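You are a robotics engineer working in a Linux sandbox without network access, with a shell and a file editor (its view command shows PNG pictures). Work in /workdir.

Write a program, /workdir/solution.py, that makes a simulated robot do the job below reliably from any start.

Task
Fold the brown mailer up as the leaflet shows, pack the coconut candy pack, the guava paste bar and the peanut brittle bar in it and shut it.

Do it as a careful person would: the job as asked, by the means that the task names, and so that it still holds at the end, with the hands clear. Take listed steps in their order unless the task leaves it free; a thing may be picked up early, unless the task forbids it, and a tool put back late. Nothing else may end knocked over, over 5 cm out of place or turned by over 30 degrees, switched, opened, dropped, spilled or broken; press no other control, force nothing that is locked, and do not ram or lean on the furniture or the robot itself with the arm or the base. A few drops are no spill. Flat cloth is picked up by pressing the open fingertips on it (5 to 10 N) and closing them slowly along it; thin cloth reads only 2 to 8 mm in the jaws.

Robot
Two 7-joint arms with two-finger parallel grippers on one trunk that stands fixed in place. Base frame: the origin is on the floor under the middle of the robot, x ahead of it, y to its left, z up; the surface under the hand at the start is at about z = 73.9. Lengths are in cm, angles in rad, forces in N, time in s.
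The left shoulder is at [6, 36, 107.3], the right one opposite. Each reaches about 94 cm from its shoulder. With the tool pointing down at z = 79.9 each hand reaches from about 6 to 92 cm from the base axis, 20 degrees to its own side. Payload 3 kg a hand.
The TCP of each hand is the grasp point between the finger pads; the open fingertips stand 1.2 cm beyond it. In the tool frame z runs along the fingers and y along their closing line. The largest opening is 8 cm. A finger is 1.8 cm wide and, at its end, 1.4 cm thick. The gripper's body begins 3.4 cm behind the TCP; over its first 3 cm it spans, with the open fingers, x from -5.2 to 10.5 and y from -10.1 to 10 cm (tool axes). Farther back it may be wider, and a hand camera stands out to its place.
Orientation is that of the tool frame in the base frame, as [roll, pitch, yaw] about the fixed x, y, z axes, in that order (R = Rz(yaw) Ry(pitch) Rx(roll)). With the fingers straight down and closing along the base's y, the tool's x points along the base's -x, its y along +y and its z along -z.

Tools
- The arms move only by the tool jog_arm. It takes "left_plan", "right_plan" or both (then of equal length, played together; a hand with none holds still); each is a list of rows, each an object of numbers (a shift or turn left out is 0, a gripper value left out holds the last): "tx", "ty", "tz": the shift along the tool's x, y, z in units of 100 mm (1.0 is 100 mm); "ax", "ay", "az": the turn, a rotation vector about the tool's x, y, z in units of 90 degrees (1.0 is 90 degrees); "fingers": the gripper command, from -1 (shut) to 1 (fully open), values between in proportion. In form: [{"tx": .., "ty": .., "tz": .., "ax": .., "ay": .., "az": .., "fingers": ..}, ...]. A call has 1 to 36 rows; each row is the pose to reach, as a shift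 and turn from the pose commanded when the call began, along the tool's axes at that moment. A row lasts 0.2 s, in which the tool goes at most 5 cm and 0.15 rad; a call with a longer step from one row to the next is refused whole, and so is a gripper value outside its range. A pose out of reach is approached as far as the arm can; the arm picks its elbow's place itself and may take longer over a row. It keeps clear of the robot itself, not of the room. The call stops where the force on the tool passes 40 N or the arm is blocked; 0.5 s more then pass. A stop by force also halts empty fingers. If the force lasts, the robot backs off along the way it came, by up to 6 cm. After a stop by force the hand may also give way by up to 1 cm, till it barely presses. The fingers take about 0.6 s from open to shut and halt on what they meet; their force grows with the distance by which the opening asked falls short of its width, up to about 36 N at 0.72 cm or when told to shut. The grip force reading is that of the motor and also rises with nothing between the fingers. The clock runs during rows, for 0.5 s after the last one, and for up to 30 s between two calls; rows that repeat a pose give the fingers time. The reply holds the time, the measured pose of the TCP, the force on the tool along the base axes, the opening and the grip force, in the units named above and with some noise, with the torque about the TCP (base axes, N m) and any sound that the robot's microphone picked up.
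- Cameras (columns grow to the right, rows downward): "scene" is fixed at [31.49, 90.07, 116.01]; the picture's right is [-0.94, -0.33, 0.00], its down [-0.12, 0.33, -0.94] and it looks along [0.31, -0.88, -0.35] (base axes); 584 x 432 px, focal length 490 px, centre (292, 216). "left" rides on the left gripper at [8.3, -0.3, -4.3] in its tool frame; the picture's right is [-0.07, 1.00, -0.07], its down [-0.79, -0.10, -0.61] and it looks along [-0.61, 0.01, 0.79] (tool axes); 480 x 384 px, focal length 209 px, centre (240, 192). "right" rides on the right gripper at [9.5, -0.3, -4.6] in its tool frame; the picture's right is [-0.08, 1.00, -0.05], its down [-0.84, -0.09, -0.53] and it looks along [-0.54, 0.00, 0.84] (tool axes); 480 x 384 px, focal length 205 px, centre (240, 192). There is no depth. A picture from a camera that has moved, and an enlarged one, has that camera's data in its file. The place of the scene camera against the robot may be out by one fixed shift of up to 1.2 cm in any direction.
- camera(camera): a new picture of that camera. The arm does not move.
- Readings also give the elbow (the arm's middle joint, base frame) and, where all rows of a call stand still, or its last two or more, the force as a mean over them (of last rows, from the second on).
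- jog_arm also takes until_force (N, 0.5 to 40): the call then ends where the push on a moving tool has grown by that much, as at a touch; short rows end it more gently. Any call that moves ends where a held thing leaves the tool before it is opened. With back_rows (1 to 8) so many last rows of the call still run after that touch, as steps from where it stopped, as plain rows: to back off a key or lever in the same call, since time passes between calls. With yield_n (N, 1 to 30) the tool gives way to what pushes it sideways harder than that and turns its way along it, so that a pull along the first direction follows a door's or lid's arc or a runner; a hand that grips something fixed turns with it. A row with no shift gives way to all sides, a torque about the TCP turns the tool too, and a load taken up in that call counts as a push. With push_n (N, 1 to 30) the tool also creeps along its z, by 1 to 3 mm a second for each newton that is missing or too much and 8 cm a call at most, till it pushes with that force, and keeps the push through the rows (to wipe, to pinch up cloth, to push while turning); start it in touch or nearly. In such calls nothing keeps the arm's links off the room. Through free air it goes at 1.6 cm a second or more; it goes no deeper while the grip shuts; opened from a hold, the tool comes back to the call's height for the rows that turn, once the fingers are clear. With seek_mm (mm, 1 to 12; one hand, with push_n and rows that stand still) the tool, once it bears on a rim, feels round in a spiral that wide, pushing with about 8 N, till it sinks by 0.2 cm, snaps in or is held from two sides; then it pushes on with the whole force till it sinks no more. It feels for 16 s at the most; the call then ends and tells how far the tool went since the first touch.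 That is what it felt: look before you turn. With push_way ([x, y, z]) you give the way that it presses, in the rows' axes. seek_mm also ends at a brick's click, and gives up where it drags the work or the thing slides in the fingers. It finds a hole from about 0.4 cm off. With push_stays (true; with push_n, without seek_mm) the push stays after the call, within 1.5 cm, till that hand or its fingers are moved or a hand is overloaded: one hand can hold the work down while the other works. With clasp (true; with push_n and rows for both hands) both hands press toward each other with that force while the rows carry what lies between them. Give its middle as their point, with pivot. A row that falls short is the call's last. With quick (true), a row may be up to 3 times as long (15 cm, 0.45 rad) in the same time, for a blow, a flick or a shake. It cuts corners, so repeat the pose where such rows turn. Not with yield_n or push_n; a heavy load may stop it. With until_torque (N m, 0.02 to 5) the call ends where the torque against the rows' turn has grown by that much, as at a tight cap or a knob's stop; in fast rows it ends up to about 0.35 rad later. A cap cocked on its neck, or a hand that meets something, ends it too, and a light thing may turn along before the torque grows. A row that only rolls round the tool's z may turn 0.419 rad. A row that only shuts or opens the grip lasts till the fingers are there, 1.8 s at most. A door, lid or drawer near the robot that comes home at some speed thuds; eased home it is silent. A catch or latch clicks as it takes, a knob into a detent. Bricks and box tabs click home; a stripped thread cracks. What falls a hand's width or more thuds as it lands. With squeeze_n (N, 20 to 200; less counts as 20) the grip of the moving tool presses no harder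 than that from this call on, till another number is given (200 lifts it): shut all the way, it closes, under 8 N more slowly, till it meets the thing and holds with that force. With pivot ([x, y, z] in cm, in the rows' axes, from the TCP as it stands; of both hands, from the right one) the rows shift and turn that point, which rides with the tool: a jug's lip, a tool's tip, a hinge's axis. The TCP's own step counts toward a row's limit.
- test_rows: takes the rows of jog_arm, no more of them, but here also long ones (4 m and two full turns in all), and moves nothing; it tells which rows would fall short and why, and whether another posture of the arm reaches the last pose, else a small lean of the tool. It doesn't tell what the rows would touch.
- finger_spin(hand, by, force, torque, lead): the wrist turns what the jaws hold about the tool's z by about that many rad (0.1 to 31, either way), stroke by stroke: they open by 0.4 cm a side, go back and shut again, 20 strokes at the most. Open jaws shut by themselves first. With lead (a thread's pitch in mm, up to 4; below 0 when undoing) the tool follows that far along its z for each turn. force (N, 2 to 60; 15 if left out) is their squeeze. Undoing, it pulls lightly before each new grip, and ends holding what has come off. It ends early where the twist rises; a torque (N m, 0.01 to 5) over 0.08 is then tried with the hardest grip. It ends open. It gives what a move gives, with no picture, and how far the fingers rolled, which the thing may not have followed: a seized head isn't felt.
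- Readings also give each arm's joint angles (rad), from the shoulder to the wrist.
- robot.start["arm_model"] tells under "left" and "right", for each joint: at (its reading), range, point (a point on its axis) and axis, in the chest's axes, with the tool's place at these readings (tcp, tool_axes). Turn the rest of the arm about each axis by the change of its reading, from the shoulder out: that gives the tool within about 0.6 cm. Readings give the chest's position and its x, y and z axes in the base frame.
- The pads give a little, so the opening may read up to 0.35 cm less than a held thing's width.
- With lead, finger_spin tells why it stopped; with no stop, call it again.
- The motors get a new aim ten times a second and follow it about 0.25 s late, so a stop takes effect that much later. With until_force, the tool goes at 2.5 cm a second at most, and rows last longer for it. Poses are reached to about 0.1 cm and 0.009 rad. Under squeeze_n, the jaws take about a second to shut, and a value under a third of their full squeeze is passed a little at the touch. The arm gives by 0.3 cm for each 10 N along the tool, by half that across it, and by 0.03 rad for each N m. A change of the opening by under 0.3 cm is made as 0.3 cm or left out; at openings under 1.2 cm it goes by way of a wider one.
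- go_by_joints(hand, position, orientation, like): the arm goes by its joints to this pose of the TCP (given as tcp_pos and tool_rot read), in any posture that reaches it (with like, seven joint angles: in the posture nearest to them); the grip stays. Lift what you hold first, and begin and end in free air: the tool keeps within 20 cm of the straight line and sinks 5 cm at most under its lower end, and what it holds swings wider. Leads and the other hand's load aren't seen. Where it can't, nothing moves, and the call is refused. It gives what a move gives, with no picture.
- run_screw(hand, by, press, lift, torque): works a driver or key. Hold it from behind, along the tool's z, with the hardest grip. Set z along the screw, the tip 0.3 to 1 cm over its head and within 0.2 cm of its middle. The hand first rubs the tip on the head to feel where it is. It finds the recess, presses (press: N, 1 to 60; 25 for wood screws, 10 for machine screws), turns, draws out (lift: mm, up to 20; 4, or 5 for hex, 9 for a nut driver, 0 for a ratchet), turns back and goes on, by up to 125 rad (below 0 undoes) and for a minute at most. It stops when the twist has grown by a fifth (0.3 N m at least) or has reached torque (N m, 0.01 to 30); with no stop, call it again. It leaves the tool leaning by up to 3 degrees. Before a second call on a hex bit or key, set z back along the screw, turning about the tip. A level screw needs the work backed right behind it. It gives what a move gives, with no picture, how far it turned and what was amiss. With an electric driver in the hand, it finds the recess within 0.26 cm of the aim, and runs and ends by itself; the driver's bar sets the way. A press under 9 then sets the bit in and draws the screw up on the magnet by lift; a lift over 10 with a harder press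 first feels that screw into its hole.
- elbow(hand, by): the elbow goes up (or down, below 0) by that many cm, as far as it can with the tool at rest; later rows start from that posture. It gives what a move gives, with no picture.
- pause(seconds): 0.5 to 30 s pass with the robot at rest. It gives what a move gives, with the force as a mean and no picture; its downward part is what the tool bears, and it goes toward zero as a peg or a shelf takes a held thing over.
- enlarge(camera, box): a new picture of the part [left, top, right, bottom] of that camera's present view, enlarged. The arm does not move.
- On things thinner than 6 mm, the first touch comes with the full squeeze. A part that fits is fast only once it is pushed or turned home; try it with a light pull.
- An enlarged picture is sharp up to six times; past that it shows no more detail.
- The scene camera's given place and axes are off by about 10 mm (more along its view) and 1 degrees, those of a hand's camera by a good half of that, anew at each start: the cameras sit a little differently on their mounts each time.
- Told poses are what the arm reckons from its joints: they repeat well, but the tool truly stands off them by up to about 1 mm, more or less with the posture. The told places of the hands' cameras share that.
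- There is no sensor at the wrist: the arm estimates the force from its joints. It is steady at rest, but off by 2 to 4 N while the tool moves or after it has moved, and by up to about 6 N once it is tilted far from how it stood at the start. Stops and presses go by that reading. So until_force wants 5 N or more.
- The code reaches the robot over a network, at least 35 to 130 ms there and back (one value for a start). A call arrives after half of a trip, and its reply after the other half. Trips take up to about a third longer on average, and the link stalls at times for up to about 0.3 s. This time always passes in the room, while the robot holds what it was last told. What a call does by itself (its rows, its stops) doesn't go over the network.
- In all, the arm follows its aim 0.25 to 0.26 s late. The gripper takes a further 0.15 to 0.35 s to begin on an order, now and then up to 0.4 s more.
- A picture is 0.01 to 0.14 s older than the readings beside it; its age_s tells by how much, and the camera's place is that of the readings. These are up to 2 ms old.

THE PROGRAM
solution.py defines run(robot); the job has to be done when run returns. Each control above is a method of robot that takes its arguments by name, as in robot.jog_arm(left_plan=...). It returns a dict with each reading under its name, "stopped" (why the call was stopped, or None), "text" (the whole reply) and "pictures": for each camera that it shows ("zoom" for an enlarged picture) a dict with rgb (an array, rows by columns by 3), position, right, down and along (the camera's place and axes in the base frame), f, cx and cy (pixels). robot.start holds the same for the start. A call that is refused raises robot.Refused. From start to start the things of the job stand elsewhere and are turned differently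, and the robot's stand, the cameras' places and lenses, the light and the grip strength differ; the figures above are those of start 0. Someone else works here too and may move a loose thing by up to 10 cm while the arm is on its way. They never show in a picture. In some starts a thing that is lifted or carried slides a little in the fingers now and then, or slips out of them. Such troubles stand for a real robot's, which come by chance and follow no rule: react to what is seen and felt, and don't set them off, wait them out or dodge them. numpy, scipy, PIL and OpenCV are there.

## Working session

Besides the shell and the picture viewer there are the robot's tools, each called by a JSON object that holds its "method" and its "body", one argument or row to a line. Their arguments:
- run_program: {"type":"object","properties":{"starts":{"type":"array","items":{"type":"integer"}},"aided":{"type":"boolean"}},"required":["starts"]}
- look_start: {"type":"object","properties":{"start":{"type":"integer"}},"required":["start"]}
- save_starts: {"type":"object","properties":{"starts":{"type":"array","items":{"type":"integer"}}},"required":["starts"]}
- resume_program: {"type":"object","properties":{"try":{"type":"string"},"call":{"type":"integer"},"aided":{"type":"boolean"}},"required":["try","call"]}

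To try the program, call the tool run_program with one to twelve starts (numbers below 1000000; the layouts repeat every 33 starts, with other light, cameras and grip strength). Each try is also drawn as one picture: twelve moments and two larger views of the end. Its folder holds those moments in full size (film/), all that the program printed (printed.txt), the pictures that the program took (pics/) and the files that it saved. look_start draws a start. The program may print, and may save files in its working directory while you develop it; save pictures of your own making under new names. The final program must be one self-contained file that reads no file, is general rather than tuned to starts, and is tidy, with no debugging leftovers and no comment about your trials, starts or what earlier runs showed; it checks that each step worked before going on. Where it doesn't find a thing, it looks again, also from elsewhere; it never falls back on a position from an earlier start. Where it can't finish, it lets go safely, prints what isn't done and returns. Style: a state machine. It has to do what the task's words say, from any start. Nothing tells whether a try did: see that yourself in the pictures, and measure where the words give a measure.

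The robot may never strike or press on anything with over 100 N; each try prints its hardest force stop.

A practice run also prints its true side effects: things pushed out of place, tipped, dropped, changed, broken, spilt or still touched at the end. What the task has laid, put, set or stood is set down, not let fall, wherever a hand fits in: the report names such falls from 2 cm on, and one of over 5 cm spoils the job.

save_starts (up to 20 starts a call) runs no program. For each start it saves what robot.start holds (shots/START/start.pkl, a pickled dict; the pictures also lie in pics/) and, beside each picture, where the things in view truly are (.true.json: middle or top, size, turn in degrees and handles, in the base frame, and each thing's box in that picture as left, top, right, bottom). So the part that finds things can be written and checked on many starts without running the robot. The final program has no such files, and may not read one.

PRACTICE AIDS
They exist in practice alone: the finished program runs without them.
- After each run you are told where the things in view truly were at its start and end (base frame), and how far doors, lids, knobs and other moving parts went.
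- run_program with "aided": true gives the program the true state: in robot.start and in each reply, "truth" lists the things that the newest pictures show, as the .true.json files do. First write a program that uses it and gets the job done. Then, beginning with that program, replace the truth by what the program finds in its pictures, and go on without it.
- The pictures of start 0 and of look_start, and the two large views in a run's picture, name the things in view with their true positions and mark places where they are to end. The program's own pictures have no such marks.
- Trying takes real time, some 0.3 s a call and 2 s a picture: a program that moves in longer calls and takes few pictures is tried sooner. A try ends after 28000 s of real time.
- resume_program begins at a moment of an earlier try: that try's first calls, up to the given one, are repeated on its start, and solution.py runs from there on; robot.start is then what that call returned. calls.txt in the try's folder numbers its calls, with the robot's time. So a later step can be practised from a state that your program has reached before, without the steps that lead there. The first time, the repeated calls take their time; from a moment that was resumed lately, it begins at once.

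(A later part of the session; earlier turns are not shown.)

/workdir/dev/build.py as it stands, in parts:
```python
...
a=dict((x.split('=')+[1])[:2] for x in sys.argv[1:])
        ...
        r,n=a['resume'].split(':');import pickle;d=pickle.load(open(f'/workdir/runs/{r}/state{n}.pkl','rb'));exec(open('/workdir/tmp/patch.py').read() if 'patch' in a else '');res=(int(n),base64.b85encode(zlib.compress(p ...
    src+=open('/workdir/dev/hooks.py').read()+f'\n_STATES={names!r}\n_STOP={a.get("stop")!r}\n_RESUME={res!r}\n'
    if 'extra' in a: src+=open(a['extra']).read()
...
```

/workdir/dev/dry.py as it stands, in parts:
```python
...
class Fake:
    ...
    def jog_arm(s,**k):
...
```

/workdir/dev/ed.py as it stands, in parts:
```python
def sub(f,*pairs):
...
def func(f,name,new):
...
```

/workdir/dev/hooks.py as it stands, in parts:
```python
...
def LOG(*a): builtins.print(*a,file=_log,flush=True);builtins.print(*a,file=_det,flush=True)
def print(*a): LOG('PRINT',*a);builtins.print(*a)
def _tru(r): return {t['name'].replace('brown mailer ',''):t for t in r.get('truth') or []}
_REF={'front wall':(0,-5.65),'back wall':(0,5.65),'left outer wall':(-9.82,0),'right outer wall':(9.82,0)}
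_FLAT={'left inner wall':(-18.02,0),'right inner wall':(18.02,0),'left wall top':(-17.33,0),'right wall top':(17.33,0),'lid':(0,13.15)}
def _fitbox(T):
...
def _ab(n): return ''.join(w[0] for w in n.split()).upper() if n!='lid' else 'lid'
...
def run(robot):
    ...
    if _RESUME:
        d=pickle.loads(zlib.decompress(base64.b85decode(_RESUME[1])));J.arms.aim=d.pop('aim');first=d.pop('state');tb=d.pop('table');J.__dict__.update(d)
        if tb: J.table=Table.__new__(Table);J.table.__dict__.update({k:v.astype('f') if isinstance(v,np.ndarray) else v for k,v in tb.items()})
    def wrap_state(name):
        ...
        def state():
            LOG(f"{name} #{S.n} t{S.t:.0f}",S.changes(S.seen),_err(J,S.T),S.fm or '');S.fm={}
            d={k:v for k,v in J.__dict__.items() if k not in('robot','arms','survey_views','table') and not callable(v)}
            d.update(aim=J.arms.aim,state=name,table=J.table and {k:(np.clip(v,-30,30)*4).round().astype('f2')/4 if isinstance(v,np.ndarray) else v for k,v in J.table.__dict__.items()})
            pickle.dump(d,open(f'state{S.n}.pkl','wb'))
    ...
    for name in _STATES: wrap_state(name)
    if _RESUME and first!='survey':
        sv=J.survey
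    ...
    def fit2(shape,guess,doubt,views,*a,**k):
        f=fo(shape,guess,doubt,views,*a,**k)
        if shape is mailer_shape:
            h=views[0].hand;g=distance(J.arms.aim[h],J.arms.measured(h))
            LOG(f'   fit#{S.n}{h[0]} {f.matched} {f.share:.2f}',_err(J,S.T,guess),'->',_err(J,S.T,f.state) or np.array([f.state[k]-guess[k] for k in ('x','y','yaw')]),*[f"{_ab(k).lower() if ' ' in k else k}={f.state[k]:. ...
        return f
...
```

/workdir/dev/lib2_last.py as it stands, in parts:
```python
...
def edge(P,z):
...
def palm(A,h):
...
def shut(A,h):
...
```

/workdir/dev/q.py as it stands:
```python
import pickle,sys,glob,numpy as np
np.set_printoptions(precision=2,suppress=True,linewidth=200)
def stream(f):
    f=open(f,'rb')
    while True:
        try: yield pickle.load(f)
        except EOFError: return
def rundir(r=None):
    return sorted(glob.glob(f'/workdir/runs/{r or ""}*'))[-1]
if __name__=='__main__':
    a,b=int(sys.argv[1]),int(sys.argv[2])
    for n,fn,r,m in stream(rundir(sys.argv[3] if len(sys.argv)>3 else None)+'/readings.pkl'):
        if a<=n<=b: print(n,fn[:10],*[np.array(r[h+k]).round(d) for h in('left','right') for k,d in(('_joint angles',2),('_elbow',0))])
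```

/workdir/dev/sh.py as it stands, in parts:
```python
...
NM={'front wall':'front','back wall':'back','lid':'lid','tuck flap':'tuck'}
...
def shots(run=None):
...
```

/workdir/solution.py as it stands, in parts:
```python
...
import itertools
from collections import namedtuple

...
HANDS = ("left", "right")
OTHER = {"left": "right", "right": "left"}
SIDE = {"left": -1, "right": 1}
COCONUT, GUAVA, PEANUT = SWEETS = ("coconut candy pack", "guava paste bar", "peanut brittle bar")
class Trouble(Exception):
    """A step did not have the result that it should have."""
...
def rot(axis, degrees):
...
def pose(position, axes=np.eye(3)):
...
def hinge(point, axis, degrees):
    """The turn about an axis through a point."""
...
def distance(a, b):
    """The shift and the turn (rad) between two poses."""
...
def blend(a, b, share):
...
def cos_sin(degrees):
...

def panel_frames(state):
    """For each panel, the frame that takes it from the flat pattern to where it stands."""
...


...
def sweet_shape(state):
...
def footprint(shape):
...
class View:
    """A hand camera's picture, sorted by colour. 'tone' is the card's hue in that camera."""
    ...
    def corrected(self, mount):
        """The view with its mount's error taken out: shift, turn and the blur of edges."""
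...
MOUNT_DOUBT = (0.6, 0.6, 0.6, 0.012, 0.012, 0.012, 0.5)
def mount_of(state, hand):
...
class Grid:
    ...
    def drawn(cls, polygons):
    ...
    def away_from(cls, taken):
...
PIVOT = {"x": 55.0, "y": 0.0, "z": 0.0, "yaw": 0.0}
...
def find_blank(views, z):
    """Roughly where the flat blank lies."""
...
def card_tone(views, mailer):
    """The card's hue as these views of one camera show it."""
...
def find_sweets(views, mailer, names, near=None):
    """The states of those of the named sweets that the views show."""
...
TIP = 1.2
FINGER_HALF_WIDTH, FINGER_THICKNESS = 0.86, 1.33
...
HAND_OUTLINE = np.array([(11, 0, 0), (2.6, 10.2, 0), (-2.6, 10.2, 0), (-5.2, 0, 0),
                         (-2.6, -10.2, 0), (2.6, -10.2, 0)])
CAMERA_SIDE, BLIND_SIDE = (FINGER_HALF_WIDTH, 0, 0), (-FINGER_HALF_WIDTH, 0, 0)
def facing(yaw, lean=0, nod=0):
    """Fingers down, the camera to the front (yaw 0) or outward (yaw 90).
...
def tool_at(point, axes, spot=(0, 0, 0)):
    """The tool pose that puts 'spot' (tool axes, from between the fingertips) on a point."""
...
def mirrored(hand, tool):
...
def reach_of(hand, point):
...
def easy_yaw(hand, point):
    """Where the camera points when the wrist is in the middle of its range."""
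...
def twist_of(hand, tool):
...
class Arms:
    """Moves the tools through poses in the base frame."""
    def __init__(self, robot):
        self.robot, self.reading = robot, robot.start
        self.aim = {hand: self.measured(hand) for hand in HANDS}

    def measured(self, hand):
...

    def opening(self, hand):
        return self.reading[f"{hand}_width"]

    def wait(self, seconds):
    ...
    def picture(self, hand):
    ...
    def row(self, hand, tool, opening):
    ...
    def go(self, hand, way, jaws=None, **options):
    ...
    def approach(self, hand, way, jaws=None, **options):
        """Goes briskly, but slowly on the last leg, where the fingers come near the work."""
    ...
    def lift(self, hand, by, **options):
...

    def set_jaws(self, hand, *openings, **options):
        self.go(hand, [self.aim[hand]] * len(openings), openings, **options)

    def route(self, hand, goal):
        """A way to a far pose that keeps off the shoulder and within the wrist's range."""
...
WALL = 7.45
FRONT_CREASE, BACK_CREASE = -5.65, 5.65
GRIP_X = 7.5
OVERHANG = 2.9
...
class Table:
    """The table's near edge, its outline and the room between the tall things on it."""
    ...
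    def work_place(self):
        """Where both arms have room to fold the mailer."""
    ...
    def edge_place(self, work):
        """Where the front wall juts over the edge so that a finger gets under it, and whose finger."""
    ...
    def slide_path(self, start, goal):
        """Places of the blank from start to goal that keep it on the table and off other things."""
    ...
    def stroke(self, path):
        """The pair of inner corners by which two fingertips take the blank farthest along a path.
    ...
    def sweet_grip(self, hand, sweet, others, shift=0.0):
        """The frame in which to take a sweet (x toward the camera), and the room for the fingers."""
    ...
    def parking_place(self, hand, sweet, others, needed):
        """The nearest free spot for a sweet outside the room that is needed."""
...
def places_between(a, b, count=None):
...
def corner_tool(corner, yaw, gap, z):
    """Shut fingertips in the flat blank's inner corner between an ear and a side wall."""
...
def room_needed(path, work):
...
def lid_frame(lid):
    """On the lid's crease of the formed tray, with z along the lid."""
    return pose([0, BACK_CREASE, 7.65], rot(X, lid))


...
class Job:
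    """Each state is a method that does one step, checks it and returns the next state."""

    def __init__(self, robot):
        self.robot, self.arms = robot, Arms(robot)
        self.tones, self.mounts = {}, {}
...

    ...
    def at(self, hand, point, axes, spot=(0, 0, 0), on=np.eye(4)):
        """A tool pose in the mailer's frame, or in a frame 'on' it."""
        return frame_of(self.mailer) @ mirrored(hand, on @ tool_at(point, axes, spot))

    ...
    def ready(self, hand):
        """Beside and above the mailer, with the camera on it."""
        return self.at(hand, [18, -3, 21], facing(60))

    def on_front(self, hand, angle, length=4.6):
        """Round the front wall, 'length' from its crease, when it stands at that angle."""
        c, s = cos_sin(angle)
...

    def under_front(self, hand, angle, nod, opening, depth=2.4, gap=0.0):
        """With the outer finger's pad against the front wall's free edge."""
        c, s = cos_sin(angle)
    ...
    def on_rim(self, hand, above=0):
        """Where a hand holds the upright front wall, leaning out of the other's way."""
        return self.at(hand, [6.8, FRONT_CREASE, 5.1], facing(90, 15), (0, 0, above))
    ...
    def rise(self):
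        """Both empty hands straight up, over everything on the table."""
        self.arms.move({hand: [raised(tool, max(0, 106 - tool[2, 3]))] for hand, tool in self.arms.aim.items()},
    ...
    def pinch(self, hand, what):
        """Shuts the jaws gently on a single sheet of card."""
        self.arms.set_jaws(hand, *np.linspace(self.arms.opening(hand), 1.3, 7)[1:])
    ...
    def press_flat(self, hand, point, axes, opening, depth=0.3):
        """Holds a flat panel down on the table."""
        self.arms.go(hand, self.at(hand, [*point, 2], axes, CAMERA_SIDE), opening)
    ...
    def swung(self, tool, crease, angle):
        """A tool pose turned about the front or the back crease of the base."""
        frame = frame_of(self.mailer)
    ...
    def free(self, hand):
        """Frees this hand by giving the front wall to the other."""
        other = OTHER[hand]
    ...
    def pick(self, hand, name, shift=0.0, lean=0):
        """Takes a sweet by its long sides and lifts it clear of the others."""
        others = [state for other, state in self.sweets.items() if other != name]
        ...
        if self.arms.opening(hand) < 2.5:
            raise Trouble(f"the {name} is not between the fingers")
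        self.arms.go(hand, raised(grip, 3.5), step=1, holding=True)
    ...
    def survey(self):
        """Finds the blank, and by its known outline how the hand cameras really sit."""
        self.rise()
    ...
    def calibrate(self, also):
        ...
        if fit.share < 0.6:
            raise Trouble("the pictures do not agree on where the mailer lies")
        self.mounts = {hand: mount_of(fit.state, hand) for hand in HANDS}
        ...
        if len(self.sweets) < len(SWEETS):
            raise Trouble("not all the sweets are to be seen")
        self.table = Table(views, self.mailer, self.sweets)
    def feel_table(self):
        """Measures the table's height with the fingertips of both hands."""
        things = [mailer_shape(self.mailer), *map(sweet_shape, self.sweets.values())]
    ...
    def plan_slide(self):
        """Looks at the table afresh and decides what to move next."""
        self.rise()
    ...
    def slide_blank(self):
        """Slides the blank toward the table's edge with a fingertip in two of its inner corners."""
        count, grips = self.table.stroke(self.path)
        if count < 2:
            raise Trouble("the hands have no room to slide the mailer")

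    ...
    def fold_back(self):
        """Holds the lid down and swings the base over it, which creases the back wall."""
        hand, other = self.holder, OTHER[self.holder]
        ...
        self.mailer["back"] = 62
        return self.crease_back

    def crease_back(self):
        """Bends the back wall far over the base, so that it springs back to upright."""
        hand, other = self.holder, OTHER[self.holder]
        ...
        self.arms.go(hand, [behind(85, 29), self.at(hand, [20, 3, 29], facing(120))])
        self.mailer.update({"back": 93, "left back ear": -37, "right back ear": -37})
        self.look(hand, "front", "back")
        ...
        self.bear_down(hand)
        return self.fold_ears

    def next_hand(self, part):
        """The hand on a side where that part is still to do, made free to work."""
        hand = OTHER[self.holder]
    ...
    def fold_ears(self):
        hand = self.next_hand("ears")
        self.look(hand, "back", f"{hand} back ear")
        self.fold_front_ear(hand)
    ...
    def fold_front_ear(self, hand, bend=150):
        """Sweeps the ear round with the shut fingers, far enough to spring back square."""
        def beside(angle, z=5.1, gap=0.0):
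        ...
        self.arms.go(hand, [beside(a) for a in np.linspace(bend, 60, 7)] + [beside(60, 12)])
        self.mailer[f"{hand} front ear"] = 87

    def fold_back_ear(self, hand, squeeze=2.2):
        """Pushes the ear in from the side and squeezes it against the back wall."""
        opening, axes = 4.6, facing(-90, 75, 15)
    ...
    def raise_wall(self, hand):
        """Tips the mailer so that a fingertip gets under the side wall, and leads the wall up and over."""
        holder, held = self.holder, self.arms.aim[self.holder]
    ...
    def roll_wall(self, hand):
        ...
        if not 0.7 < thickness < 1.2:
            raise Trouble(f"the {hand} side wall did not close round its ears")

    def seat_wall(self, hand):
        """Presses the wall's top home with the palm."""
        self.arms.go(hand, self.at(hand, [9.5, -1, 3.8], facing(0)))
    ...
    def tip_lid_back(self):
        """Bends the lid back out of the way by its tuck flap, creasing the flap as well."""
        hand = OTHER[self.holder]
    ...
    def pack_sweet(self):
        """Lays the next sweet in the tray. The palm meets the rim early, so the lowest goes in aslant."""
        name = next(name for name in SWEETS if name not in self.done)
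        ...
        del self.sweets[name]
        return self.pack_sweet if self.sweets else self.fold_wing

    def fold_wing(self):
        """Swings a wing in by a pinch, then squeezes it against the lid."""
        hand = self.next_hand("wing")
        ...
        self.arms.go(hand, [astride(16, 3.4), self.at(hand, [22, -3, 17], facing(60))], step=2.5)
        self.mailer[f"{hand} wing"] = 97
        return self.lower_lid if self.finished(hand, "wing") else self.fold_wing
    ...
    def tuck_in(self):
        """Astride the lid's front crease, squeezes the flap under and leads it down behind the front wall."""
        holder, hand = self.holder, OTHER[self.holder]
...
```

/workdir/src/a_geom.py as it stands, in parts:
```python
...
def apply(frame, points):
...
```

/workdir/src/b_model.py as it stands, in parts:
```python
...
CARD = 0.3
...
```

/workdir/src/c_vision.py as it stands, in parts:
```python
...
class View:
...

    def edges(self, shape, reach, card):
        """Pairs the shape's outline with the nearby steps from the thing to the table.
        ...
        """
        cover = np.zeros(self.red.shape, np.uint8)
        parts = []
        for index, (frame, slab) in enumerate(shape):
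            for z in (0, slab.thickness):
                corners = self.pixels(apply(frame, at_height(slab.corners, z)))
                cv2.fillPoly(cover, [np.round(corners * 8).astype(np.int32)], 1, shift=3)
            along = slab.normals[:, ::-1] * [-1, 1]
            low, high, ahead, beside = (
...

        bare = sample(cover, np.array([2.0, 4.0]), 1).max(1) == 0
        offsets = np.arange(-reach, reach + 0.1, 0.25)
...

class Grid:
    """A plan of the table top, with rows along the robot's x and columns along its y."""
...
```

View /workdir/tmp/a.png

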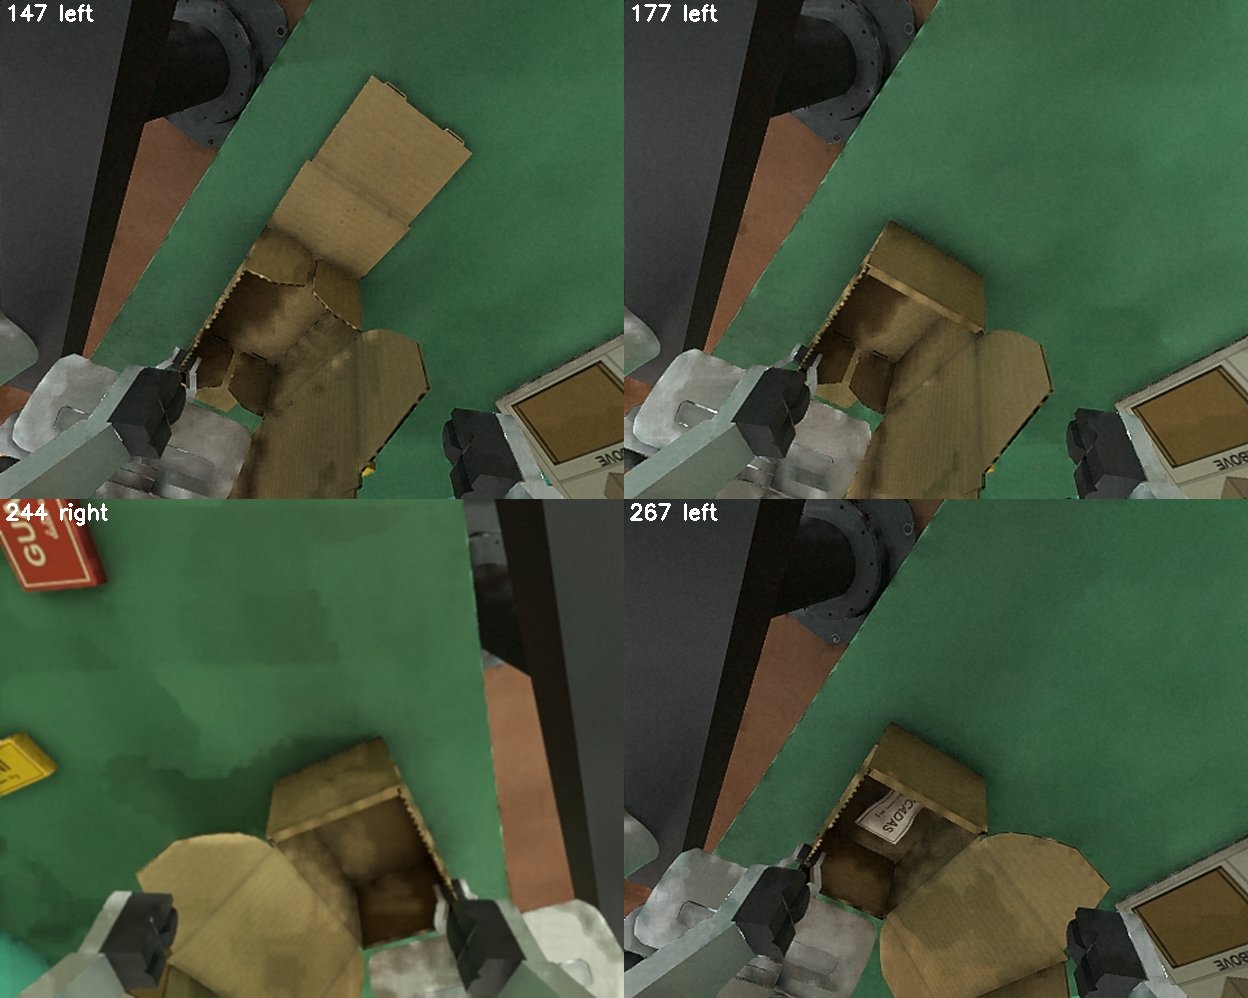

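```bash
cd /workdir && cat dev/ed.py && python3 - <<'E'
import sys;sys.path.insert(0,'dev')
from ed import *
sub('src/c_vision.py','''    def edges(self, shape, reach, card):''','''    def cover(self, shape):
        """The pixels on which the shape lies."""
        cover = np.zeros(self.red.shape, np.uint8)
        for frame, slab in shape:
            for z in (0, slab.thickness):
                corners = self.pixels(apply(frame, at_height(slab.corners, z)))
                cv2.fillPoly(cover, [np.round(corners * 8).astype(np.int32)], 1, shift=3)
        return cover

    def agreement(self, mailer):
        """By how many pixels card outweighs table where the mailer would be."""
        return float(np.sum((self.card - self.table) * self.cover(mailer_shape(mailer))))

    def contrast(self, mailer, name):
        """How clearly the free edges of that panel show."""
        frame, (_, _, outward, slab) = panel_frames(mailer)[name], PANELS[name]
        points = apply(frame, at_height(slab.rim, CARD / 2))
        free = (slab.normals @ outward[:2] > -0.9) & (points[:, 2] > mailer["z"] + 1)
        start = self.pixels(points)
        along = self.pixels(apply(frame, at_height(slab.rim + slab.normals[:, ::-1] * [-0.25, 0.25], CARD / 2))) - start
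        across = along[:, ::-1] * [1, -1] / (np.linalg.norm(along, axis=1, keepdims=True) + 1e-9)
        steps = [np.ptp(lookup(self.light, (start + shift * along)[:, None] + across[:, None] * np.c_[-2:3]), axis=1)
                 for shift in (-1, 0, 1)]
        return np.sum(np.minimum(steps, 0.25).mean(0) * free) / max(1, free.sum())

    def edges(self, shape, reach, card):''',
'''        cover = np.zeros(self.red.shape, np.uint8)
        parts = []
        for index, (frame, slab) in enumerate(shape):
            for z in (0, slab.thickness):
                corners = self.pixels(apply(frame, at_height(slab.corners, z)))
                cv2.fillPoly(cover, [np.round(corners * 8).astype(np.int32)], 1, shift=3)
''','''        parts = []
        for index, (frame, slab) in enumerate(shape):
''','sample(cover, np.array','sample(self.cover(shape), np.array',
'''class Grid:''','''FOLD_RANGE = {"front": (0, 110), "back": (0, 120), "lid": (-80, 92), "tuck": (-20, 110),
              "ear": (-60, 120), "wing": (-10, 125), "wall": (0, 91)}


def fold_angle(view, mailer, name):
    """The angle of one crease that fits the picture best. A side wall's three creases go together."""
    creases = [name.replace("wall", panel) for panel in ("wall", "top", "inner")]

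    def score(angle):
        state = {**mailer, **dict.fromkeys(creases, angle)}
        return view.agreement(state) / 3000 + view.contrast(state, name) - abs(angle - mailer.get(name, 0)) / 800

    return max(range(*FOLD_RANGE[name.split()[-1]], 2), key=score)


def search_mailer(views, mailer):
    """Roughly where the mailer has got to, when it is no longer where it was."""
    for shift, turn in ((3, 12), (0.8, 3)):
        places = [{**mailer, "x": mailer["x"] + i * shift, "y": mailer["y"] + j * shift, "yaw": mailer["yaw"] + k * turn}
                  for i, j, k in itertools.product(range(-4, 5), range(-4, 5), range(-3, 4))]
        mailer = max(places, key=lambda place: sum(view.agreement(place) for view in views))
    return mailer


def in_tray(view, mailer, name):
    """The share of the tray's opening that shows that sweet's wrapper."""
    opening = view.cover([(raised(frame_of(mailer), 7.6), Slab(rectangle(-4, 8.5, -4.5, 5), 0))])
    return float(np.sum(view.wrapper(name) * opening) / max(1, opening.sum()))


class Grid:''')
E
cat > dev/tv3.py <<'E'
import sys,time;sys.path.insert(0,'dev')
from sh import *
np.set_printoptions(precision=2,suppress=True,linewidth=220)
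rng=np.random.default_rng(0)
for run in sys.argv[1:]:
  for s in shots(run):
    if 'look' not in s['fn']: continue
    h=s['hand'];T={NM[n]:t['now'] for n,t in s['truth'].items() if n in NM};t={**s['mailer'],**T};v=s['view'];o=[];t0=time.time()
    for e in('front','back','lid','tuck',f'{h} front ear',f'{h} back ear',f'{h} wing',f'{h} wall'):
        if 'ear' in e and t.get(f'{h} wall',0)>30: continue
        o.append(f"{_ab(e) if ' ' in e else e} {t.get(e,0):.0f}:{fold_angle(v,t,e)}/{fold_angle(v,{**t,e:t.get(e,0)+rng.choice([-30,30])},e)}")
    g={**t,'x':t['x']+rng.uniform(-8,8),'y':t['y']+rng.uniform(-8,8),'yaw':t['yaw']+rng.uniform(-25,25)}
    f0=fit_outline(mailer_shape,g,POSE_DOUBT,[v]);f=fit_outline(mailer_shape,search_mailer([v],g),POSE_DOUBT,[v])
    print(run,s['n'],*o,f'| {f0.share:.2f} {f.share:.2f}',np.array([f.state[k]-s['true'][k] for k in('x','y','yaw')]),np.array([in_tray(v,t,n) for n in SWEETS]),round(time.time()-t0))
E
python3 dev/tv3.py 083 084 085 086
```

```text
def sub(f,*pairs):
    p=f'/workdir/src/{f}.py' if '/' not in f else f;s=open(p).read()
    for a,b in zip(pairs[::2],pairs[1::2]):
        assert s.count(a)==1,(s.count(a),a)
        s=s.replace(a,b)
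    open(p,'w').write(s)
def func(f,name,new):
    import ast
    p=f'/workdir/src/{f}.py';s=open(p).read();L=s.split('\n');t=ast.parse(s)
    c=[n for top in t.body for n in ([top]+(top.body if isinstance(top,ast.ClassDef) else [])) if getattr(n,'name','')==name];assert len(c)==1,(name,len(c))
    n=c[0];a=min([n.lineno]+[d.lineno for d in n.decorator_list])
    L[a-1:n.end_lineno+(0 if new else 1)]=new.strip('\n').split('\n') if new else [];open(p,'w').write('\n'.join(L))Traceback (most recent call last):
  File "/workdir/dev/tv3.py", line 11, in <module>
    o.append(f"{_ab(e) if ' ' in e else e} {t.get(e,0):.0f}:{fold_angle(v,t,e)}/{fold_angle(v,{**t,e:t.get(e,0)+rng.choice([-30,30])},e)}")
                ^^^
NameError: name '_ab' is not defined
```

```bash
cd /workdir && grep -n "_ab" dev/sh.py; echo "
ab=_ab;fitbox=_fitbox" >> dev/sh.py; sed -i 's/_ab(/ab(/' dev/tv3.py; python3 dev/tv3.py 083 084 085 086
```

```text
083 80 front 89:92/92 back 61:62/62 lid 0:4/4 tuck 0:0/-20 RFE 0:0/0 RBE 0:2/2 RW 0:4/4 RW 0:0/0 | 0.02 0.66 [ 0.04  0.17 -0.21] [0. 0. 0.] 3
083 95 front 48:46/46 back 88:98/98 lid 2:18/18 tuck 0:108/108 LFE 0:0/0 LBE -38:-24/-24 LW 0:26/26 LW 0:0/0 | 0.03 0.11 [-3.27 -0.08 -9.96] [0.01 0.   0.  ] 3
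083 107 front 89:92/92 back 92:92/92 lid 1:2/2 tuck 0:0/-20 RFE 0:0/-2 RBE 0:-34/-34 RW 0:2/2 RW 0:0/0 | 0.00 0.62 [-0.11  0.08 -0.23] [0. 0. 0.] 3
083 123 front 89:92/92 back 94:96/96 lid 0:2/2 tuck 0:0/30 RFE 87:90/90 RBE 87:-24/-24 RW 0:4/4 RW 0:0/0 | 0.03 0.56 [-0.05  0.05 -0.17] [0. 0. 0.] 3
083 131 front 89:94/94 back 93:92/92 lid 0:0/0 tuck 0:0/30 LFE 0:6/6 LBE 0:-42/-42 LW 0:-2/-2 LW 0:2/2 | 0.01 0.70 [-0.01 -0.03 -0.22] [0.01 0.   0.03] 3
084 107 front 89:92/92 back 92:92/92 lid 1:2/2 tuck 0:0/-20 RFE 0:0/2 RBE -37:-36/-34 RW 0:2/2 RW 0:0/0 | 0.03 0.70 [-0.1   0.01 -0.23] [0. 0. 0.] 3
084 123 front 89:92/92 back 90:90/90 lid -1:0/0 tuck 0:0/-20 RFE 87:90/90 RBE 87:88/88 RW 0:2/2 RW 0:0/0 | 0.00 0.70 [-0.11 -0.02 -0.29] [0. 0. 0.] 3
084 131 front 89:90/90 back 90:90/90 lid -0:0/0 tuck 0:2/30 LFE 0:2/2 LBE -37:-40/-40 LW 0:0/0 LW 0:2/2 | 0.01 0.78 [-0.03 -0.08 -0.38] [0.02 0.   0.02] 3
084 147 front 89:90/92 back 90:90/90 lid -0:0/0 tuck 0:0/30 LFE 88:86/86 LBE 87:86/86 LW 1:0/0 LW 0:0/0 | 0.35 0.78 [-0.01 -0.08  0.15] [0.02 0.   0.02] 3
084 177 front 90:88/88 back 88:88/88 lid -0:2/2 tuck 0:0/-20 LW 1:4/4 LW 90:90/90 | 0.00 0.79 [ 0.03 -0.06  0.08] [0.01 0.   0.02] 2
085 177 front 90:86/86 back 88:90/90 lid -0:2/2 tuck 0:0/30 LW 1:4/4 LW 90:90/90 | 0.28 0.79 [-0.17  0.04 -0.23] [0.01 0.   0.02] 2
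085 185 front 90:94/94 back 88:88/88 lid -0:0/0 tuck 0:0/30 RFE 87:84/82 RBE 89:86/86 RW 0:0/0 RW 0:2/2 | 0.45 0.66 [-0.09 -0.14  0.05] [0.   0.03 0.17] 3
085 215 front 91:94/94 back 89:90/90 lid 0:2/2 tuck 0:0/30 RW 0:4/4 RW 90:90/90 | 0.06 0.61 [-0.04 -0.05 -0.23] [0.   0.03 0.14] 2
086 215 front 91:94/94 back 89:90/90 lid 0:2/2 tuck 0:0/30 RW 0:4/4 RW 90:90/90 | 0.01 0.68 [-0.04 -0.04 -0.19] [0.   0.01 0.12] 2
086 244 front 90:96/96 back 90:90/90 lid -49:-52/-52 tuck 60:60/76 RW 0:0/0 RW 90:90/90 | 0.03 0.57 [-0.09 -0.08 -0.33] [0.   0.02 0.13] 2
086 252 front 91:90/90 back 90:90/90 lid -49:-48/-48 tuck 60:62/62 LW 1:0/0 LW 90:90/90 | 0.01 0.78 [-0.05  0.03 -0.08] [0.02 0.   0.18] 2
086 267 front 90:90/90 back 89:88/88 lid -51:-52/-52 tuck 60:58/62 LW 0:-2/-2 LW 90:88/88 | 0.16 0.70 [0.01 0.18 0.14] [0.05 0.   0.19] 2
086 275 front 90:92/92 back 89:90/90 lid -51:-54/-54 tuck 57:58/26 RW 0:-4/-4 RW 90:88/88 | 0.04 0.68 [-0.07 -0.1  -0.02] [0.15 0.02 0.09] 2
```

```bash
cd /workdir && cp -r src tmp/src_v1 && python3 - <<'E'
import sys;sys.path.insert(0,'dev')
from ed import *
sub('a_geom','from collections import namedtuple','from collections import Counter, namedtuple')
sub('d_arms','''        self.aim = {hand: self.measured(hand) for hand in HANDS}
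''','''        self.aim, self.held = {}, {}
        self.take_bearings(*HANDS)

    def take_bearings(self, *hands):
        """Reckons the next moves from where these tools really are."""
        self.aim.update({hand: self.measured(hand) for hand in hands})
''','''    def opening(self, hand):''','''    def give(self, hand):
        """How far the tool is kept from going down to its aim."""
        return self.measured(hand)[2, 3] - self.aim[hand][2, 3]

    def opening(self, hand):''')
func('d_arms','move','''
    def move(self, ways, jaws=None, step=3.0, turn=0.14, **options):
        """Leads each hand through its poses. 'jaws' and 'step' hold for all poses or are given for each."""
        count = max(map(len, ways.values()))
        ways = {hand: [self.aim[hand], *way] + [way[-1]] * (count - len(way)) for hand, way in ways.items()}
        rows, halts = [], 0
        for i in range(count):
            gaps = [distance(way[i], way[i + 1]) for way in ways.values()]
            opening, stride = (value[i] if np.ndim(value) else value for value in (jaws, step))
            parts = max(1, int(np.ceil(np.max(np.divide(gaps, [stride, turn])) - 1e-6)))
            rows += [({hand: blend(way[i], way[i + 1], (j + 1) / parts) for hand, way in ways.items()}, opening)
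                     for j in range(parts)]
        while rows:
            batch = rows[:36]
            plans = {f"{hand}_plan": [self.row(hand, tools[hand], opening) for tools, opening in batch]
                     for hand in ways}
            self.reading = self.robot.jog_arm(**plans, **options)
            stop = self.reading["stopped"] or next((key for key in self.reading if "out of reach" in key), None)
            if stop:
                halts += 1
                if not self.get_over(stop, ways) or halts > 3:
                    raise Trouble(stop)
                rows = rows[int(stop.split("row ")[1].split()[0]) - 1:]
            else:
                self.aim.update(batch[-1][0])
                rows = rows[len(batch):]

    def get_over(self, stop, moving):
        """Takes stock after a call was stopped, and tells whether the move may go on."""
        hand = next((hand for hand in HANDS if f"({hand} hand)" in stop), None)
        self.take_bearings(*moving)
        if hand and "left the tool" in stop:
            still_pinched = self.held.get(hand) not in SWEETS and self.pinches(hand)
            return still_pinched or not self.held.pop(hand, None)
        if "passed its limit" in stop:
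            for resting in set(HANDS) - set(moving):
                wanted = self.aim[resting]
                self.take_bearings(resting)
                if resting == hand and distance(wanted, self.aim[hand])[0] < 1.5:
                    self.go(hand, wanted, step=0.2)
                    return True
        return False

    def pinches(self, hand):
        """Whether the shut jaws have one sheet of card between them."""
        return 0.12 < self.opening(hand) < 0.5
''')
sub('d_arms','''    def set_jaws(''','''    def touch_down(self, hand):
        """Lowers the tool till something bears it, and leaves it there without a push."""
        self.take_bearings(hand)
        for _ in range(8):
            self.lift(hand, -0.3, step=0.15)
            if self.give(hand) > 0.15:
                self.lift(hand, self.give(hand))
                return
        raise Trouble(f"the {hand} hand does not meet the table")

    def set_jaws(''')
E
cat > src/f_job.py <<'E'
# ---------------------------------------------------------------- the job

LID_LENGTH = 10.97
POSE_DOUBT = {"x": 0.5, "y": 0.5, "yaw": 2}
STATIONS = ((22, 60, 108, facing(180, nod=15)), (18, 48, 106, facing(90)), (31, 42, 119, facing(0, nod=-22)))
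OUTER_STATIONS = ((38, 52, 116, facing(0, nod=-10)), (50, 40, 118, facing(0, nod=-22)))
PARTS = ("back wall", "left ears", "right ears", "left wall", "right wall", *SWEETS,
         "left wing", "right wing", "lid")
TRIES = 4


def lid_frame(lid):
    """On the lid's crease of the formed tray, with z along the lid."""
    return pose([0, BACK_CREASE, 7.65], rot(X, lid))


def tuck_frame(lid, tuck):
    return lid_frame(lid) @ pose([0, 0, LID_LENGTH], rot(X, tuck))


class Job:
    """Each state is a method that does one step, checks it and returns the next state.

    A state whose check fails raises Trouble. The hands then get clear and the step is tried again.
    """

    def __init__(self, robot):
        self.robot, self.arms = robot, Arms(robot)
        self.tones, self.mounts, self.survey_views = {}, {}, []
        self.mailer, self.sweets, self.table = None, {}, None
        self.work = self.edge = self.path = None
        self.first = self.holder = self.hold = None
        self.pending = self.last_look = self.last_grip = None
        self.done, self.failures = set(), Counter()

    def run(self):
        state = self.survey
        while state:
            try:
                state = state()
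            except (Trouble, self.robot.Refused) as trouble:
                print(f"{state.__name__}: {trouble}")
                state = self.after_failure(state)
        undone = [part for part in PARTS if part not in self.done]
        print(f"Not done: {', '.join(undone)}." if undone else "The mailer is packed and shut.")

    def after_failure(self, state):
        if state == self.give_up:
            return None
        self.failures[state.__name__] += 1
        if self.failures[state.__name__] >= TRIES:
            return self.give_up
        if state in (self.survey, self.feel_table, self.plan_slide):
            self.pending = self.survey
        elif state in (self.park_sweet, self.slide_blank, self.lift_front):
            self.pending = self.plan_slide
        elif state not in (self.recover, self.take_front):
            self.pending = state
        return self.recover

    def finish(self, part):
        self.done.add(part)
        self.failures.clear()

    # -- poses

    def at(self, hand, point, axes, spot=(0, 0, 0), on=np.eye(4)):
        """A tool pose in the mailer's frame, or in a frame 'on' it."""
        return frame_of(self.mailer) @ mirrored(hand, on @ tool_at(point, axes, spot))

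    def overhead(self, hand, aside, ahead, z, axes):
        return pose([0, 0, 0], rot(Z, -90)) @ mirrored(hand, tool_at([aside, ahead, z], axes))

    def ready(self, hand):
        """Beside and above the mailer, with the camera on it."""
        return self.at(hand, [18, -3, 21], facing(60))

    def on_front(self, hand, angle, length=4.6):
        """Round the front wall, 'length' from its crease, when it stands at that angle."""
        c, s = cos_sin(angle)
        return self.at(hand, [GRIP_X, FRONT_CREASE - length * c, CARD / 2 + length * s], facing(90, nod=90 - angle))

    def under_front(self, hand, angle, nod, opening, depth=2.4, gap=0.0):
        """With the outer finger's pad against the front wall's free edge."""
        c, s = cos_sin(angle)
        return self.at(hand, [GRIP_X, FRONT_CREASE - WALL * c - gap, WALL * s], facing(90, nod=nod),
                       (0, opening / 2, -depth))

    def on_rim(self, hand, above=0):
        """Where a hand holds the upright front wall, leaning out of the other's way."""
        return self.at(hand, [6.8, FRONT_CREASE, 5.1], facing(90, 15), (0, 0, above))

    def swung(self, tool, crease, angle):
        """A tool pose turned about the front or the back crease of the base."""
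        frame = frame_of(self.mailer)
        return frame @ hinge(crease * Y + CARD / 2 * Z, X, angle) @ np.linalg.inv(frame) @ tool

    def side_of(self, sweet):
        return "left" if sweet["y"] > self.mailer["y"] else "right"

    # -- looking

    def view(self, hand):
        self.arms.take_bearings(hand)
        return View(self.arms.picture(hand), hand, self.tones[hand]).corrected(self.mounts[hand])

    def rise(self):
        """Both empty hands straight up, over everything on the table."""
        self.arms.move({hand: [raised(tool, max(0, 106 - tool[2, 3]))] for hand, tool in self.arms.aim.items()},
                       step=4.5)

    def go_overhead(self, station, hands=HANDS):
        self.arms.move({hand: self.arms.route(hand, self.overhead(hand, *station)) for hand in hands}, 8, step=4.5)

    def track(self, views, *folds):
        """Brings the mailer's place and the angles of the named creases up to date."""
        doubt = {**POSE_DOUBT, **{fold: 5 for fold in folds}}
        mailer = dict(self.mailer)
        for _ in range(3):
            for fold in folds:
                mailer = folded(mailer, fold, fold_angle(views[0], mailer, fold))
            fit = fit_outline(mailer_shape, mailer, doubt, views)
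            if fit.matched > 25 and fit.share > 0.4:
                self.mailer = fit.state
                return
            mailer = search_mailer(views, {**self.mailer, **{key: mailer[key] for key in POSE_DOUBT}})
        raise Trouble("the mailer is not to be seen where it was")

    def look(self, hand, *folds):
        """Looks at the mailer from the hand's ready pose, unless nothing has moved since it last did."""
        reading, view = self.last_look or (None, None)
        if reading is not self.arms.reading or view.hand != hand:
            self.arms.go(hand, self.ready(hand), 8)
            view = self.view(hand)
            self.last_look = self.arms.reading, view
        self.track([view], *folds)
        return view

    def expect(self, fold, low, high):
        if not low <= self.mailer[fold] <= high:
            raise Trouble(f"the {fold} stands at {self.mailer[fold]:.0f} degrees")

    # -- holding

    def pinch(self, hand, what):
        """Shuts the jaws gently on a single sheet of card."""
        self.arms.set_jaws(hand, *np.linspace(self.arms.opening(hand), 1.3, 7)[1:])
        self.arms.set_jaws(hand, 0)
        if not self.arms.pinches(hand):
            raise Trouble(f"the {hand} hand has missed the {what}")
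        self.arms.held[hand] = what

    def let_go(self, hand, opening):
        self.arms.held.pop(hand, None)
        if self.holder == hand:
            self.holder = None
        self.arms.set_jaws(hand, opening, squeeze_n=200)

    def withdraw(self, hand):
        """Empties the hand and draws it back along its fingers, then up."""
        if self.arms.held.get(hand) in SWEETS and self.arms.opening(hand) > 2:
            height = self.table.z + 16 - self.arms.aim[hand][2, 3]
            self.arms.lift(hand, height, step=1)
            self.arms.approach(hand, self.arms.route(hand, raised(self.last_grip, 14)) + [self.last_grip])
        self.let_go(hand, np.clip(self.arms.opening(hand) + 1.5, 3, 8))
        back, clear = self.arms.aim[hand] @ pose(-6 * Z), self.mailer["z"] + 22
        if self.arms.aim[hand][2, 3] < clear + 4:
            self.arms.go(hand, [back, raised(back, max(0, clear - back[2, 3]))], step=[0.8, 1.5])

    def press_flat(self, hand, point, axes, opening, depth=0.3):
        """Holds a flat panel down on the table."""
        self.arms.go(hand, [self.at(hand, [*point, z], axes, CAMERA_SIDE) for z in (4, 1.2, -depth)], opening,
                     step=[3, 0.7, 0.25])

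    def stand_front_up(self, hand):
        self.arms.go(hand, [self.on_front(hand, angle, 5) for angle in (67, 78, 90)])
        self.mailer["front"] = 90
        self.holder, self.hold = hand, self.arms.aim[hand]

    def set_down(self):
        self.arms.touch_down(self.holder)
        self.hold = self.arms.aim[self.holder]

    def draw_to(self, place, *beside):
        """Draws the mailer over the table by its front wall; a hand 'beside' it goes along."""
        back = np.linalg.inv(frame_of(self.mailer))
        places = places_between(self.mailer, place)[1:]
        self.arms.move({hand: [frame_of(each) @ back @ self.arms.aim[hand] for each in places]
                        for hand in (self.holder, *beside)}, step=1)
        self.mailer, self.hold = places[-1], self.arms.aim[self.holder]

    def pinch_rim(self, hand):
        self.arms.approach(hand, [self.at(hand, [16, -7, 15], facing(75)), self.on_rim(hand, 4), self.on_rim(hand)], 3)
        self.pinch(hand, "front wall")
        self.holder, self.hold = hand, self.arms.aim[hand]

    def free(self, hand):
        """Frees this hand by giving the front wall to the other."""
        if self.holder == hand:
            self.look(OTHER[hand])
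            self.pinch_rim(OTHER[hand])
            self.let_go(hand, 3)
            self.arms.go(hand, [self.on_rim(hand, 5), self.at(hand, [18, -7, 15], facing(75))], step=[1.5, 3])
        if not self.arms.pinches(self.holder):
            raise Trouble("the front wall is no longer held")

    def hand_for(self, part):
        """The hand on a side where that part is still to do, made free to work."""
        hand = self.holder if f"{OTHER[self.holder]} {part}" in self.done else OTHER[self.holder]
        self.free(hand)
        return hand

    def locate(self, hand, name):
        """Looks for a sweet from where the hand is, then from farther off. Tells how far it has moved."""
        expected = self.sweets[name]
        seen = find_sweets([self.view(hand)], self.mailer, [name], expected)
        for station in (STATIONS[-1], *OUTER_STATIONS, STATIONS[1]):
            if seen:
                break
            self.arms.lift(hand, max(0, 106 - self.arms.aim[hand][2, 3]))
            self.go_overhead(station, [hand])
            seen = find_sweets([self.view(hand)], self.mailer, [name])
        if not seen:
            raise Trouble(f"the {name} is not to be seen")
        self.sweets.update(seen)
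        return np.hypot(seen[name]["x"] - expected["x"], seen[name]["y"] - expected["y"])

    def grip_frame(self, hand, name, shift=0.0):
        others = [state for other, state in self.sweets.items() if other != name]
        return self.table.sweet_grip(hand, self.sweets[name], others, shift)

    def pick(self, hand, name, shift=0.0, lean=0):
        """Takes a sweet by its long sides and lifts it clear of the others."""
        def above(z, lean=0):
            return self.grip_frame(hand, name, shift)[0] @ tool_at([0, 0, z], facing(90, lean))

        for _ in range(TRIES):
            self.arms.go(hand, self.arms.route(hand, above(24)), 8, step=4.5)
            if self.locate(hand, name) > 4:
                continue
            self.make_room(above(0))
            self.arms.go(hand, above(11))
            if self.locate(hand, name) < 1.2:
                break
        else:
            raise Trouble(f"the {name} does not keep its place")
        width, grip = self.sweets[name]["width"], above(0.5, lean)
        self.arms.go(hand, raised(grip, 3), min(8, width + 2.4), step=1.5)
        self.arms.go(hand, grip, step=0.5, until_force=12)
        if name == COCONUT:
            self.arms.set_jaws(hand, *np.linspace(width, width - 2.1, 4))
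        else:
            self.arms.set_jaws(hand, 0, squeeze_n=20)
        if self.arms.opening(hand) < 2.5:
            raise Trouble(f"the {name} is not between the fingers")
        self.arms.held[hand], self.last_grip = name, grip
        self.arms.lift(hand, 3.5, step=1)

    def make_room(self, tool):
        """Draws the held mailer aside if a hand at that pose would meet it."""
        if self.holder is None:
            return
        hand = Grid.away_from(Grid.drawn([apply(tool, HAND_OUTLINE)[:, :2]]))
        for shift in range(0, 19, 3):
            place = {**self.mailer, "y": self.mailer["y"] - shift * SIDE[self.holder]}
            if hand[Grid.drawn(footprint(mailer_shape(place)))].min() > 0.5:
                break
        if shift:
            self.draw_to(place)

    def release(self, hand, name):
        self.let_go(hand, min(self.sweets[name]["width"] + 0.7, 6.2))

    # -- states: after a failure

    def recover(self):
        """Gets the working hand clear, and the holding hand back to its place."""
        self.last_look = None
        if self.mailer is None:
            return self.pending
        if self.holder and not self.arms.pinches(self.holder):
            self.holder = None
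        for hand in HANDS:
            if hand != self.holder:
                self.withdraw(hand)
        if self.pending in (self.survey, self.plan_slide):
            return self.pending
        self.arms.move({hand: self.arms.route(hand, self.at(hand, [28, -3, 24], facing(60)))
                        for hand in HANDS if hand != self.holder})
        if self.holder is None:
            return self.take_front
        self.arms.go(self.holder, [raised(self.hold, 0.3), self.hold], step=[0.6, 0.15])
        return self.pending

    def give_up(self):
        """Lets go of everything, with the mailer standing on the table."""
        if self.holder:
            self.withdraw(OTHER[self.holder])
            self.arms.go(self.holder, self.hold, step=0.4)
        for hand in HANDS if self.mailer else ():
            self.withdraw(hand)
        return None

    # -- states: getting ready

    def survey(self):
        """Finds the blank, and by its known outline how the hand cameras really sit."""
        self.rise()
        pictures = []
        for station in STATIONS + (OUTER_STATIONS if self.failures else ()):
            self.go_overhead(station)
            pictures += [(self.arms.picture(hand), hand) for hand in HANDS]
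        views = [View(*picture) for picture in pictures]
        self.mailer = find_blank(views, 74.0)
        self.tones = {hand: card_tone([v for v in views if v.hand == hand], self.mailer) for hand in HANDS}
        self.survey_views = [View(picture, hand, self.tones[hand]) for picture, hand in pictures]
        self.calibrate({"z": 1.5})
        return self.feel_table

    def calibrate(self, also):
        mounts = {(hand, i): doubt for hand in HANDS for i, doubt in enumerate(MOUNT_DOUBT)}
        fit = fit_outline(mailer_shape, self.mailer, {"x": 3, "y": 3, "yaw": 5, **mounts, **also},
                          self.survey_views, (16, 12, 8, 5, 3, 3))
        if fit.share < 0.6:
            raise Trouble("the pictures do not agree on where the mailer lies")
        self.mounts = {hand: mount_of(fit.state, hand) for hand in HANDS}
        self.mailer = {key: fit.state[key] for key in PIVOT}
        views = [view.corrected(self.mounts[view.hand]) for view in self.survey_views]
        self.sweets = find_sweets(views, self.mailer, SWEETS)
        if len(self.sweets) < len(SWEETS):
            raise Trouble("not all the sweets are to be seen")
        self.table = Table(views, self.mailer, self.sweets)

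    def feel_table(self):
        """Measures the table's height with the fingertips of both hands."""
        things = [mailer_shape(self.mailer), *map(sweet_shape, self.sweets.values())]
        bare = ((Grid.away_from(Grid.drawn(footprint(sum(things, [])))) > 4)
                & (self.table.inside > 4) & (self.table.room > 13))
        heights = []
        for hand in HANDS:
            spots = Grid.POINTS[bare & (reach_of(hand, Grid.POINTS) > 33) & (Grid.POINTS[..., 1] * SIDE[hand] < 0)]
            spot = spots[np.linalg.norm(spots - [46, -18 * SIDE[hand]], axis=1).argmin()]
            touch = tool_at([*spot, self.mailer["z"]], facing(90 + easy_yaw(hand, spot)))
            self.arms.approach(hand, self.arms.route(hand, raised(touch, 28)) + [raised(touch, 4), raised(touch, 0.9)], 0)
            self.arms.touch_down(hand)
            heights.append(self.arms.aim[hand][2, 3] - TIP + 0.01)
            self.arms.lift(hand, 30, step=4.5)
        if np.ptp(heights) > 0.22:
            raise Trouble("the hands do not agree on the table's height")
        self.mailer["z"] = np.mean(heights)
        self.calibrate({})
        self.work = self.table.work_place()
        self.first, self.edge = self.table.edge_place(self.work)
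        return self.plan_slide

    def plan_slide(self):
        """Looks at the table afresh and decides what to move next."""
        self.rise()
        self.go_overhead(STATIONS[-1])
        views = [self.view(hand) for hand in HANDS]
        self.mailer = find_blank(views, self.table.z)
        self.track(views)
        self.sweets.update(find_sweets(views, self.mailer, SWEETS))
        self.path = self.table.slide_path(self.mailer, self.edge)
        return self.park_sweet if self.in_the_way() else self.slide_blank

    def in_the_way(self):
        away = Grid.away_from(room_needed(self.path, self.work))
        return [name for name, sweet in self.sweets.items()
                if away[Grid.drawn(footprint(sweet_shape(sweet)))].min() < 1]

    def park_sweet(self):
        """Sets a sweet down out of the mailer's way, or first one that hems it in."""
        blocking = self.in_the_way()
        name = max(SWEETS, key=lambda name: (self.grip_frame(self.side_of(self.sweets[name]), name)[1] > 0.4,
                                             name in blocking))
        hand, others = self.side_of(self.sweets[name]), [self.sweets[other] for other in SWEETS if other != name]
        spot = self.table.parking_place(hand, self.sweets[name], others, room_needed(self.path, self.work))
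        self.pick(hand, name)
        yaw = easy_yaw(hand, spot) + np.clip(twist_of(hand, self.last_grip), -90, 90)
        place = tool_at([*spot, self.table.z + 0.55], facing(90 + yaw))
        self.arms.go(hand, self.arms.route(hand, raised(place, 3.5)), step=2)
        self.arms.go(hand, place, step=0.5)
        self.release(hand, name)
        self.arms.lift(hand, 6)
        self.sweets[name].update(x=spot[0], y=spot[1], yaw=yaw)
        return self.plan_slide

    def slide_blank(self):
        """Slides the blank toward the table's edge with a fingertip in two of its inner corners."""
        count, grips = self.table.stroke(self.path)
        if count < 2:
            raise Trouble("the hands have no room to slide the mailer")

        def tools(places, gap, *heights):
            return {hand: [frame_of(place) @ corner_tool(*grips[hand], gap, z) for place in places for z in heights]
                    for hand in HANDS}

        above = tools([self.mailer], 0.5, 29, 9)
        self.arms.move({hand: self.arms.route(hand, high) + [low] for hand, (high, low) in above.items()}, 0, step=4.5)
        self.track([self.view(hand) for hand in HANDS])
        if len(places_between(self.mailer, self.path[0])) > 2:
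            raise Trouble("the mailer has been moved")
        self.arms.move(tools([self.mailer], 0.5, 2.5), step=1.5)
        self.arms.move(tools([self.mailer], 0.5, 0.08), step=0.4, until_force=12)
        self.arms.move(tools([self.mailer] + self.path[1:count], 0, 0.08), step=1.2)
        self.mailer = dict(self.path[count - 1])
        self.arms.move(tools([self.mailer], 0.4, 0.1, 6))
        return self.lift_front if count == len(self.path) else self.plan_slide

    # -- states: the tray

    def lift_front(self):
        """Lifts the jutting front wall from below and stands it up."""
        hand, other = self.first, OTHER[self.first]
        self.rise()
        self.go_overhead(STATIONS[1])
        self.track([self.view(each) for each in HANDS])
        opening, press = 6.5, facing(90, 15)
        jut = -self.table.depth(apply(frame_of(self.mailer), [GRIP_X * SIDE[hand], FRONT_CREASE - WALL, 0]))
        if jut < OVERHANG - 0.9 or len(places_between(self.mailer, self.edge)) > 2:
            raise Trouble("the mailer does not lie at the table's edge")
        start = self.under_front(hand, 0, 16, opening, 2.0, gap=1.2)
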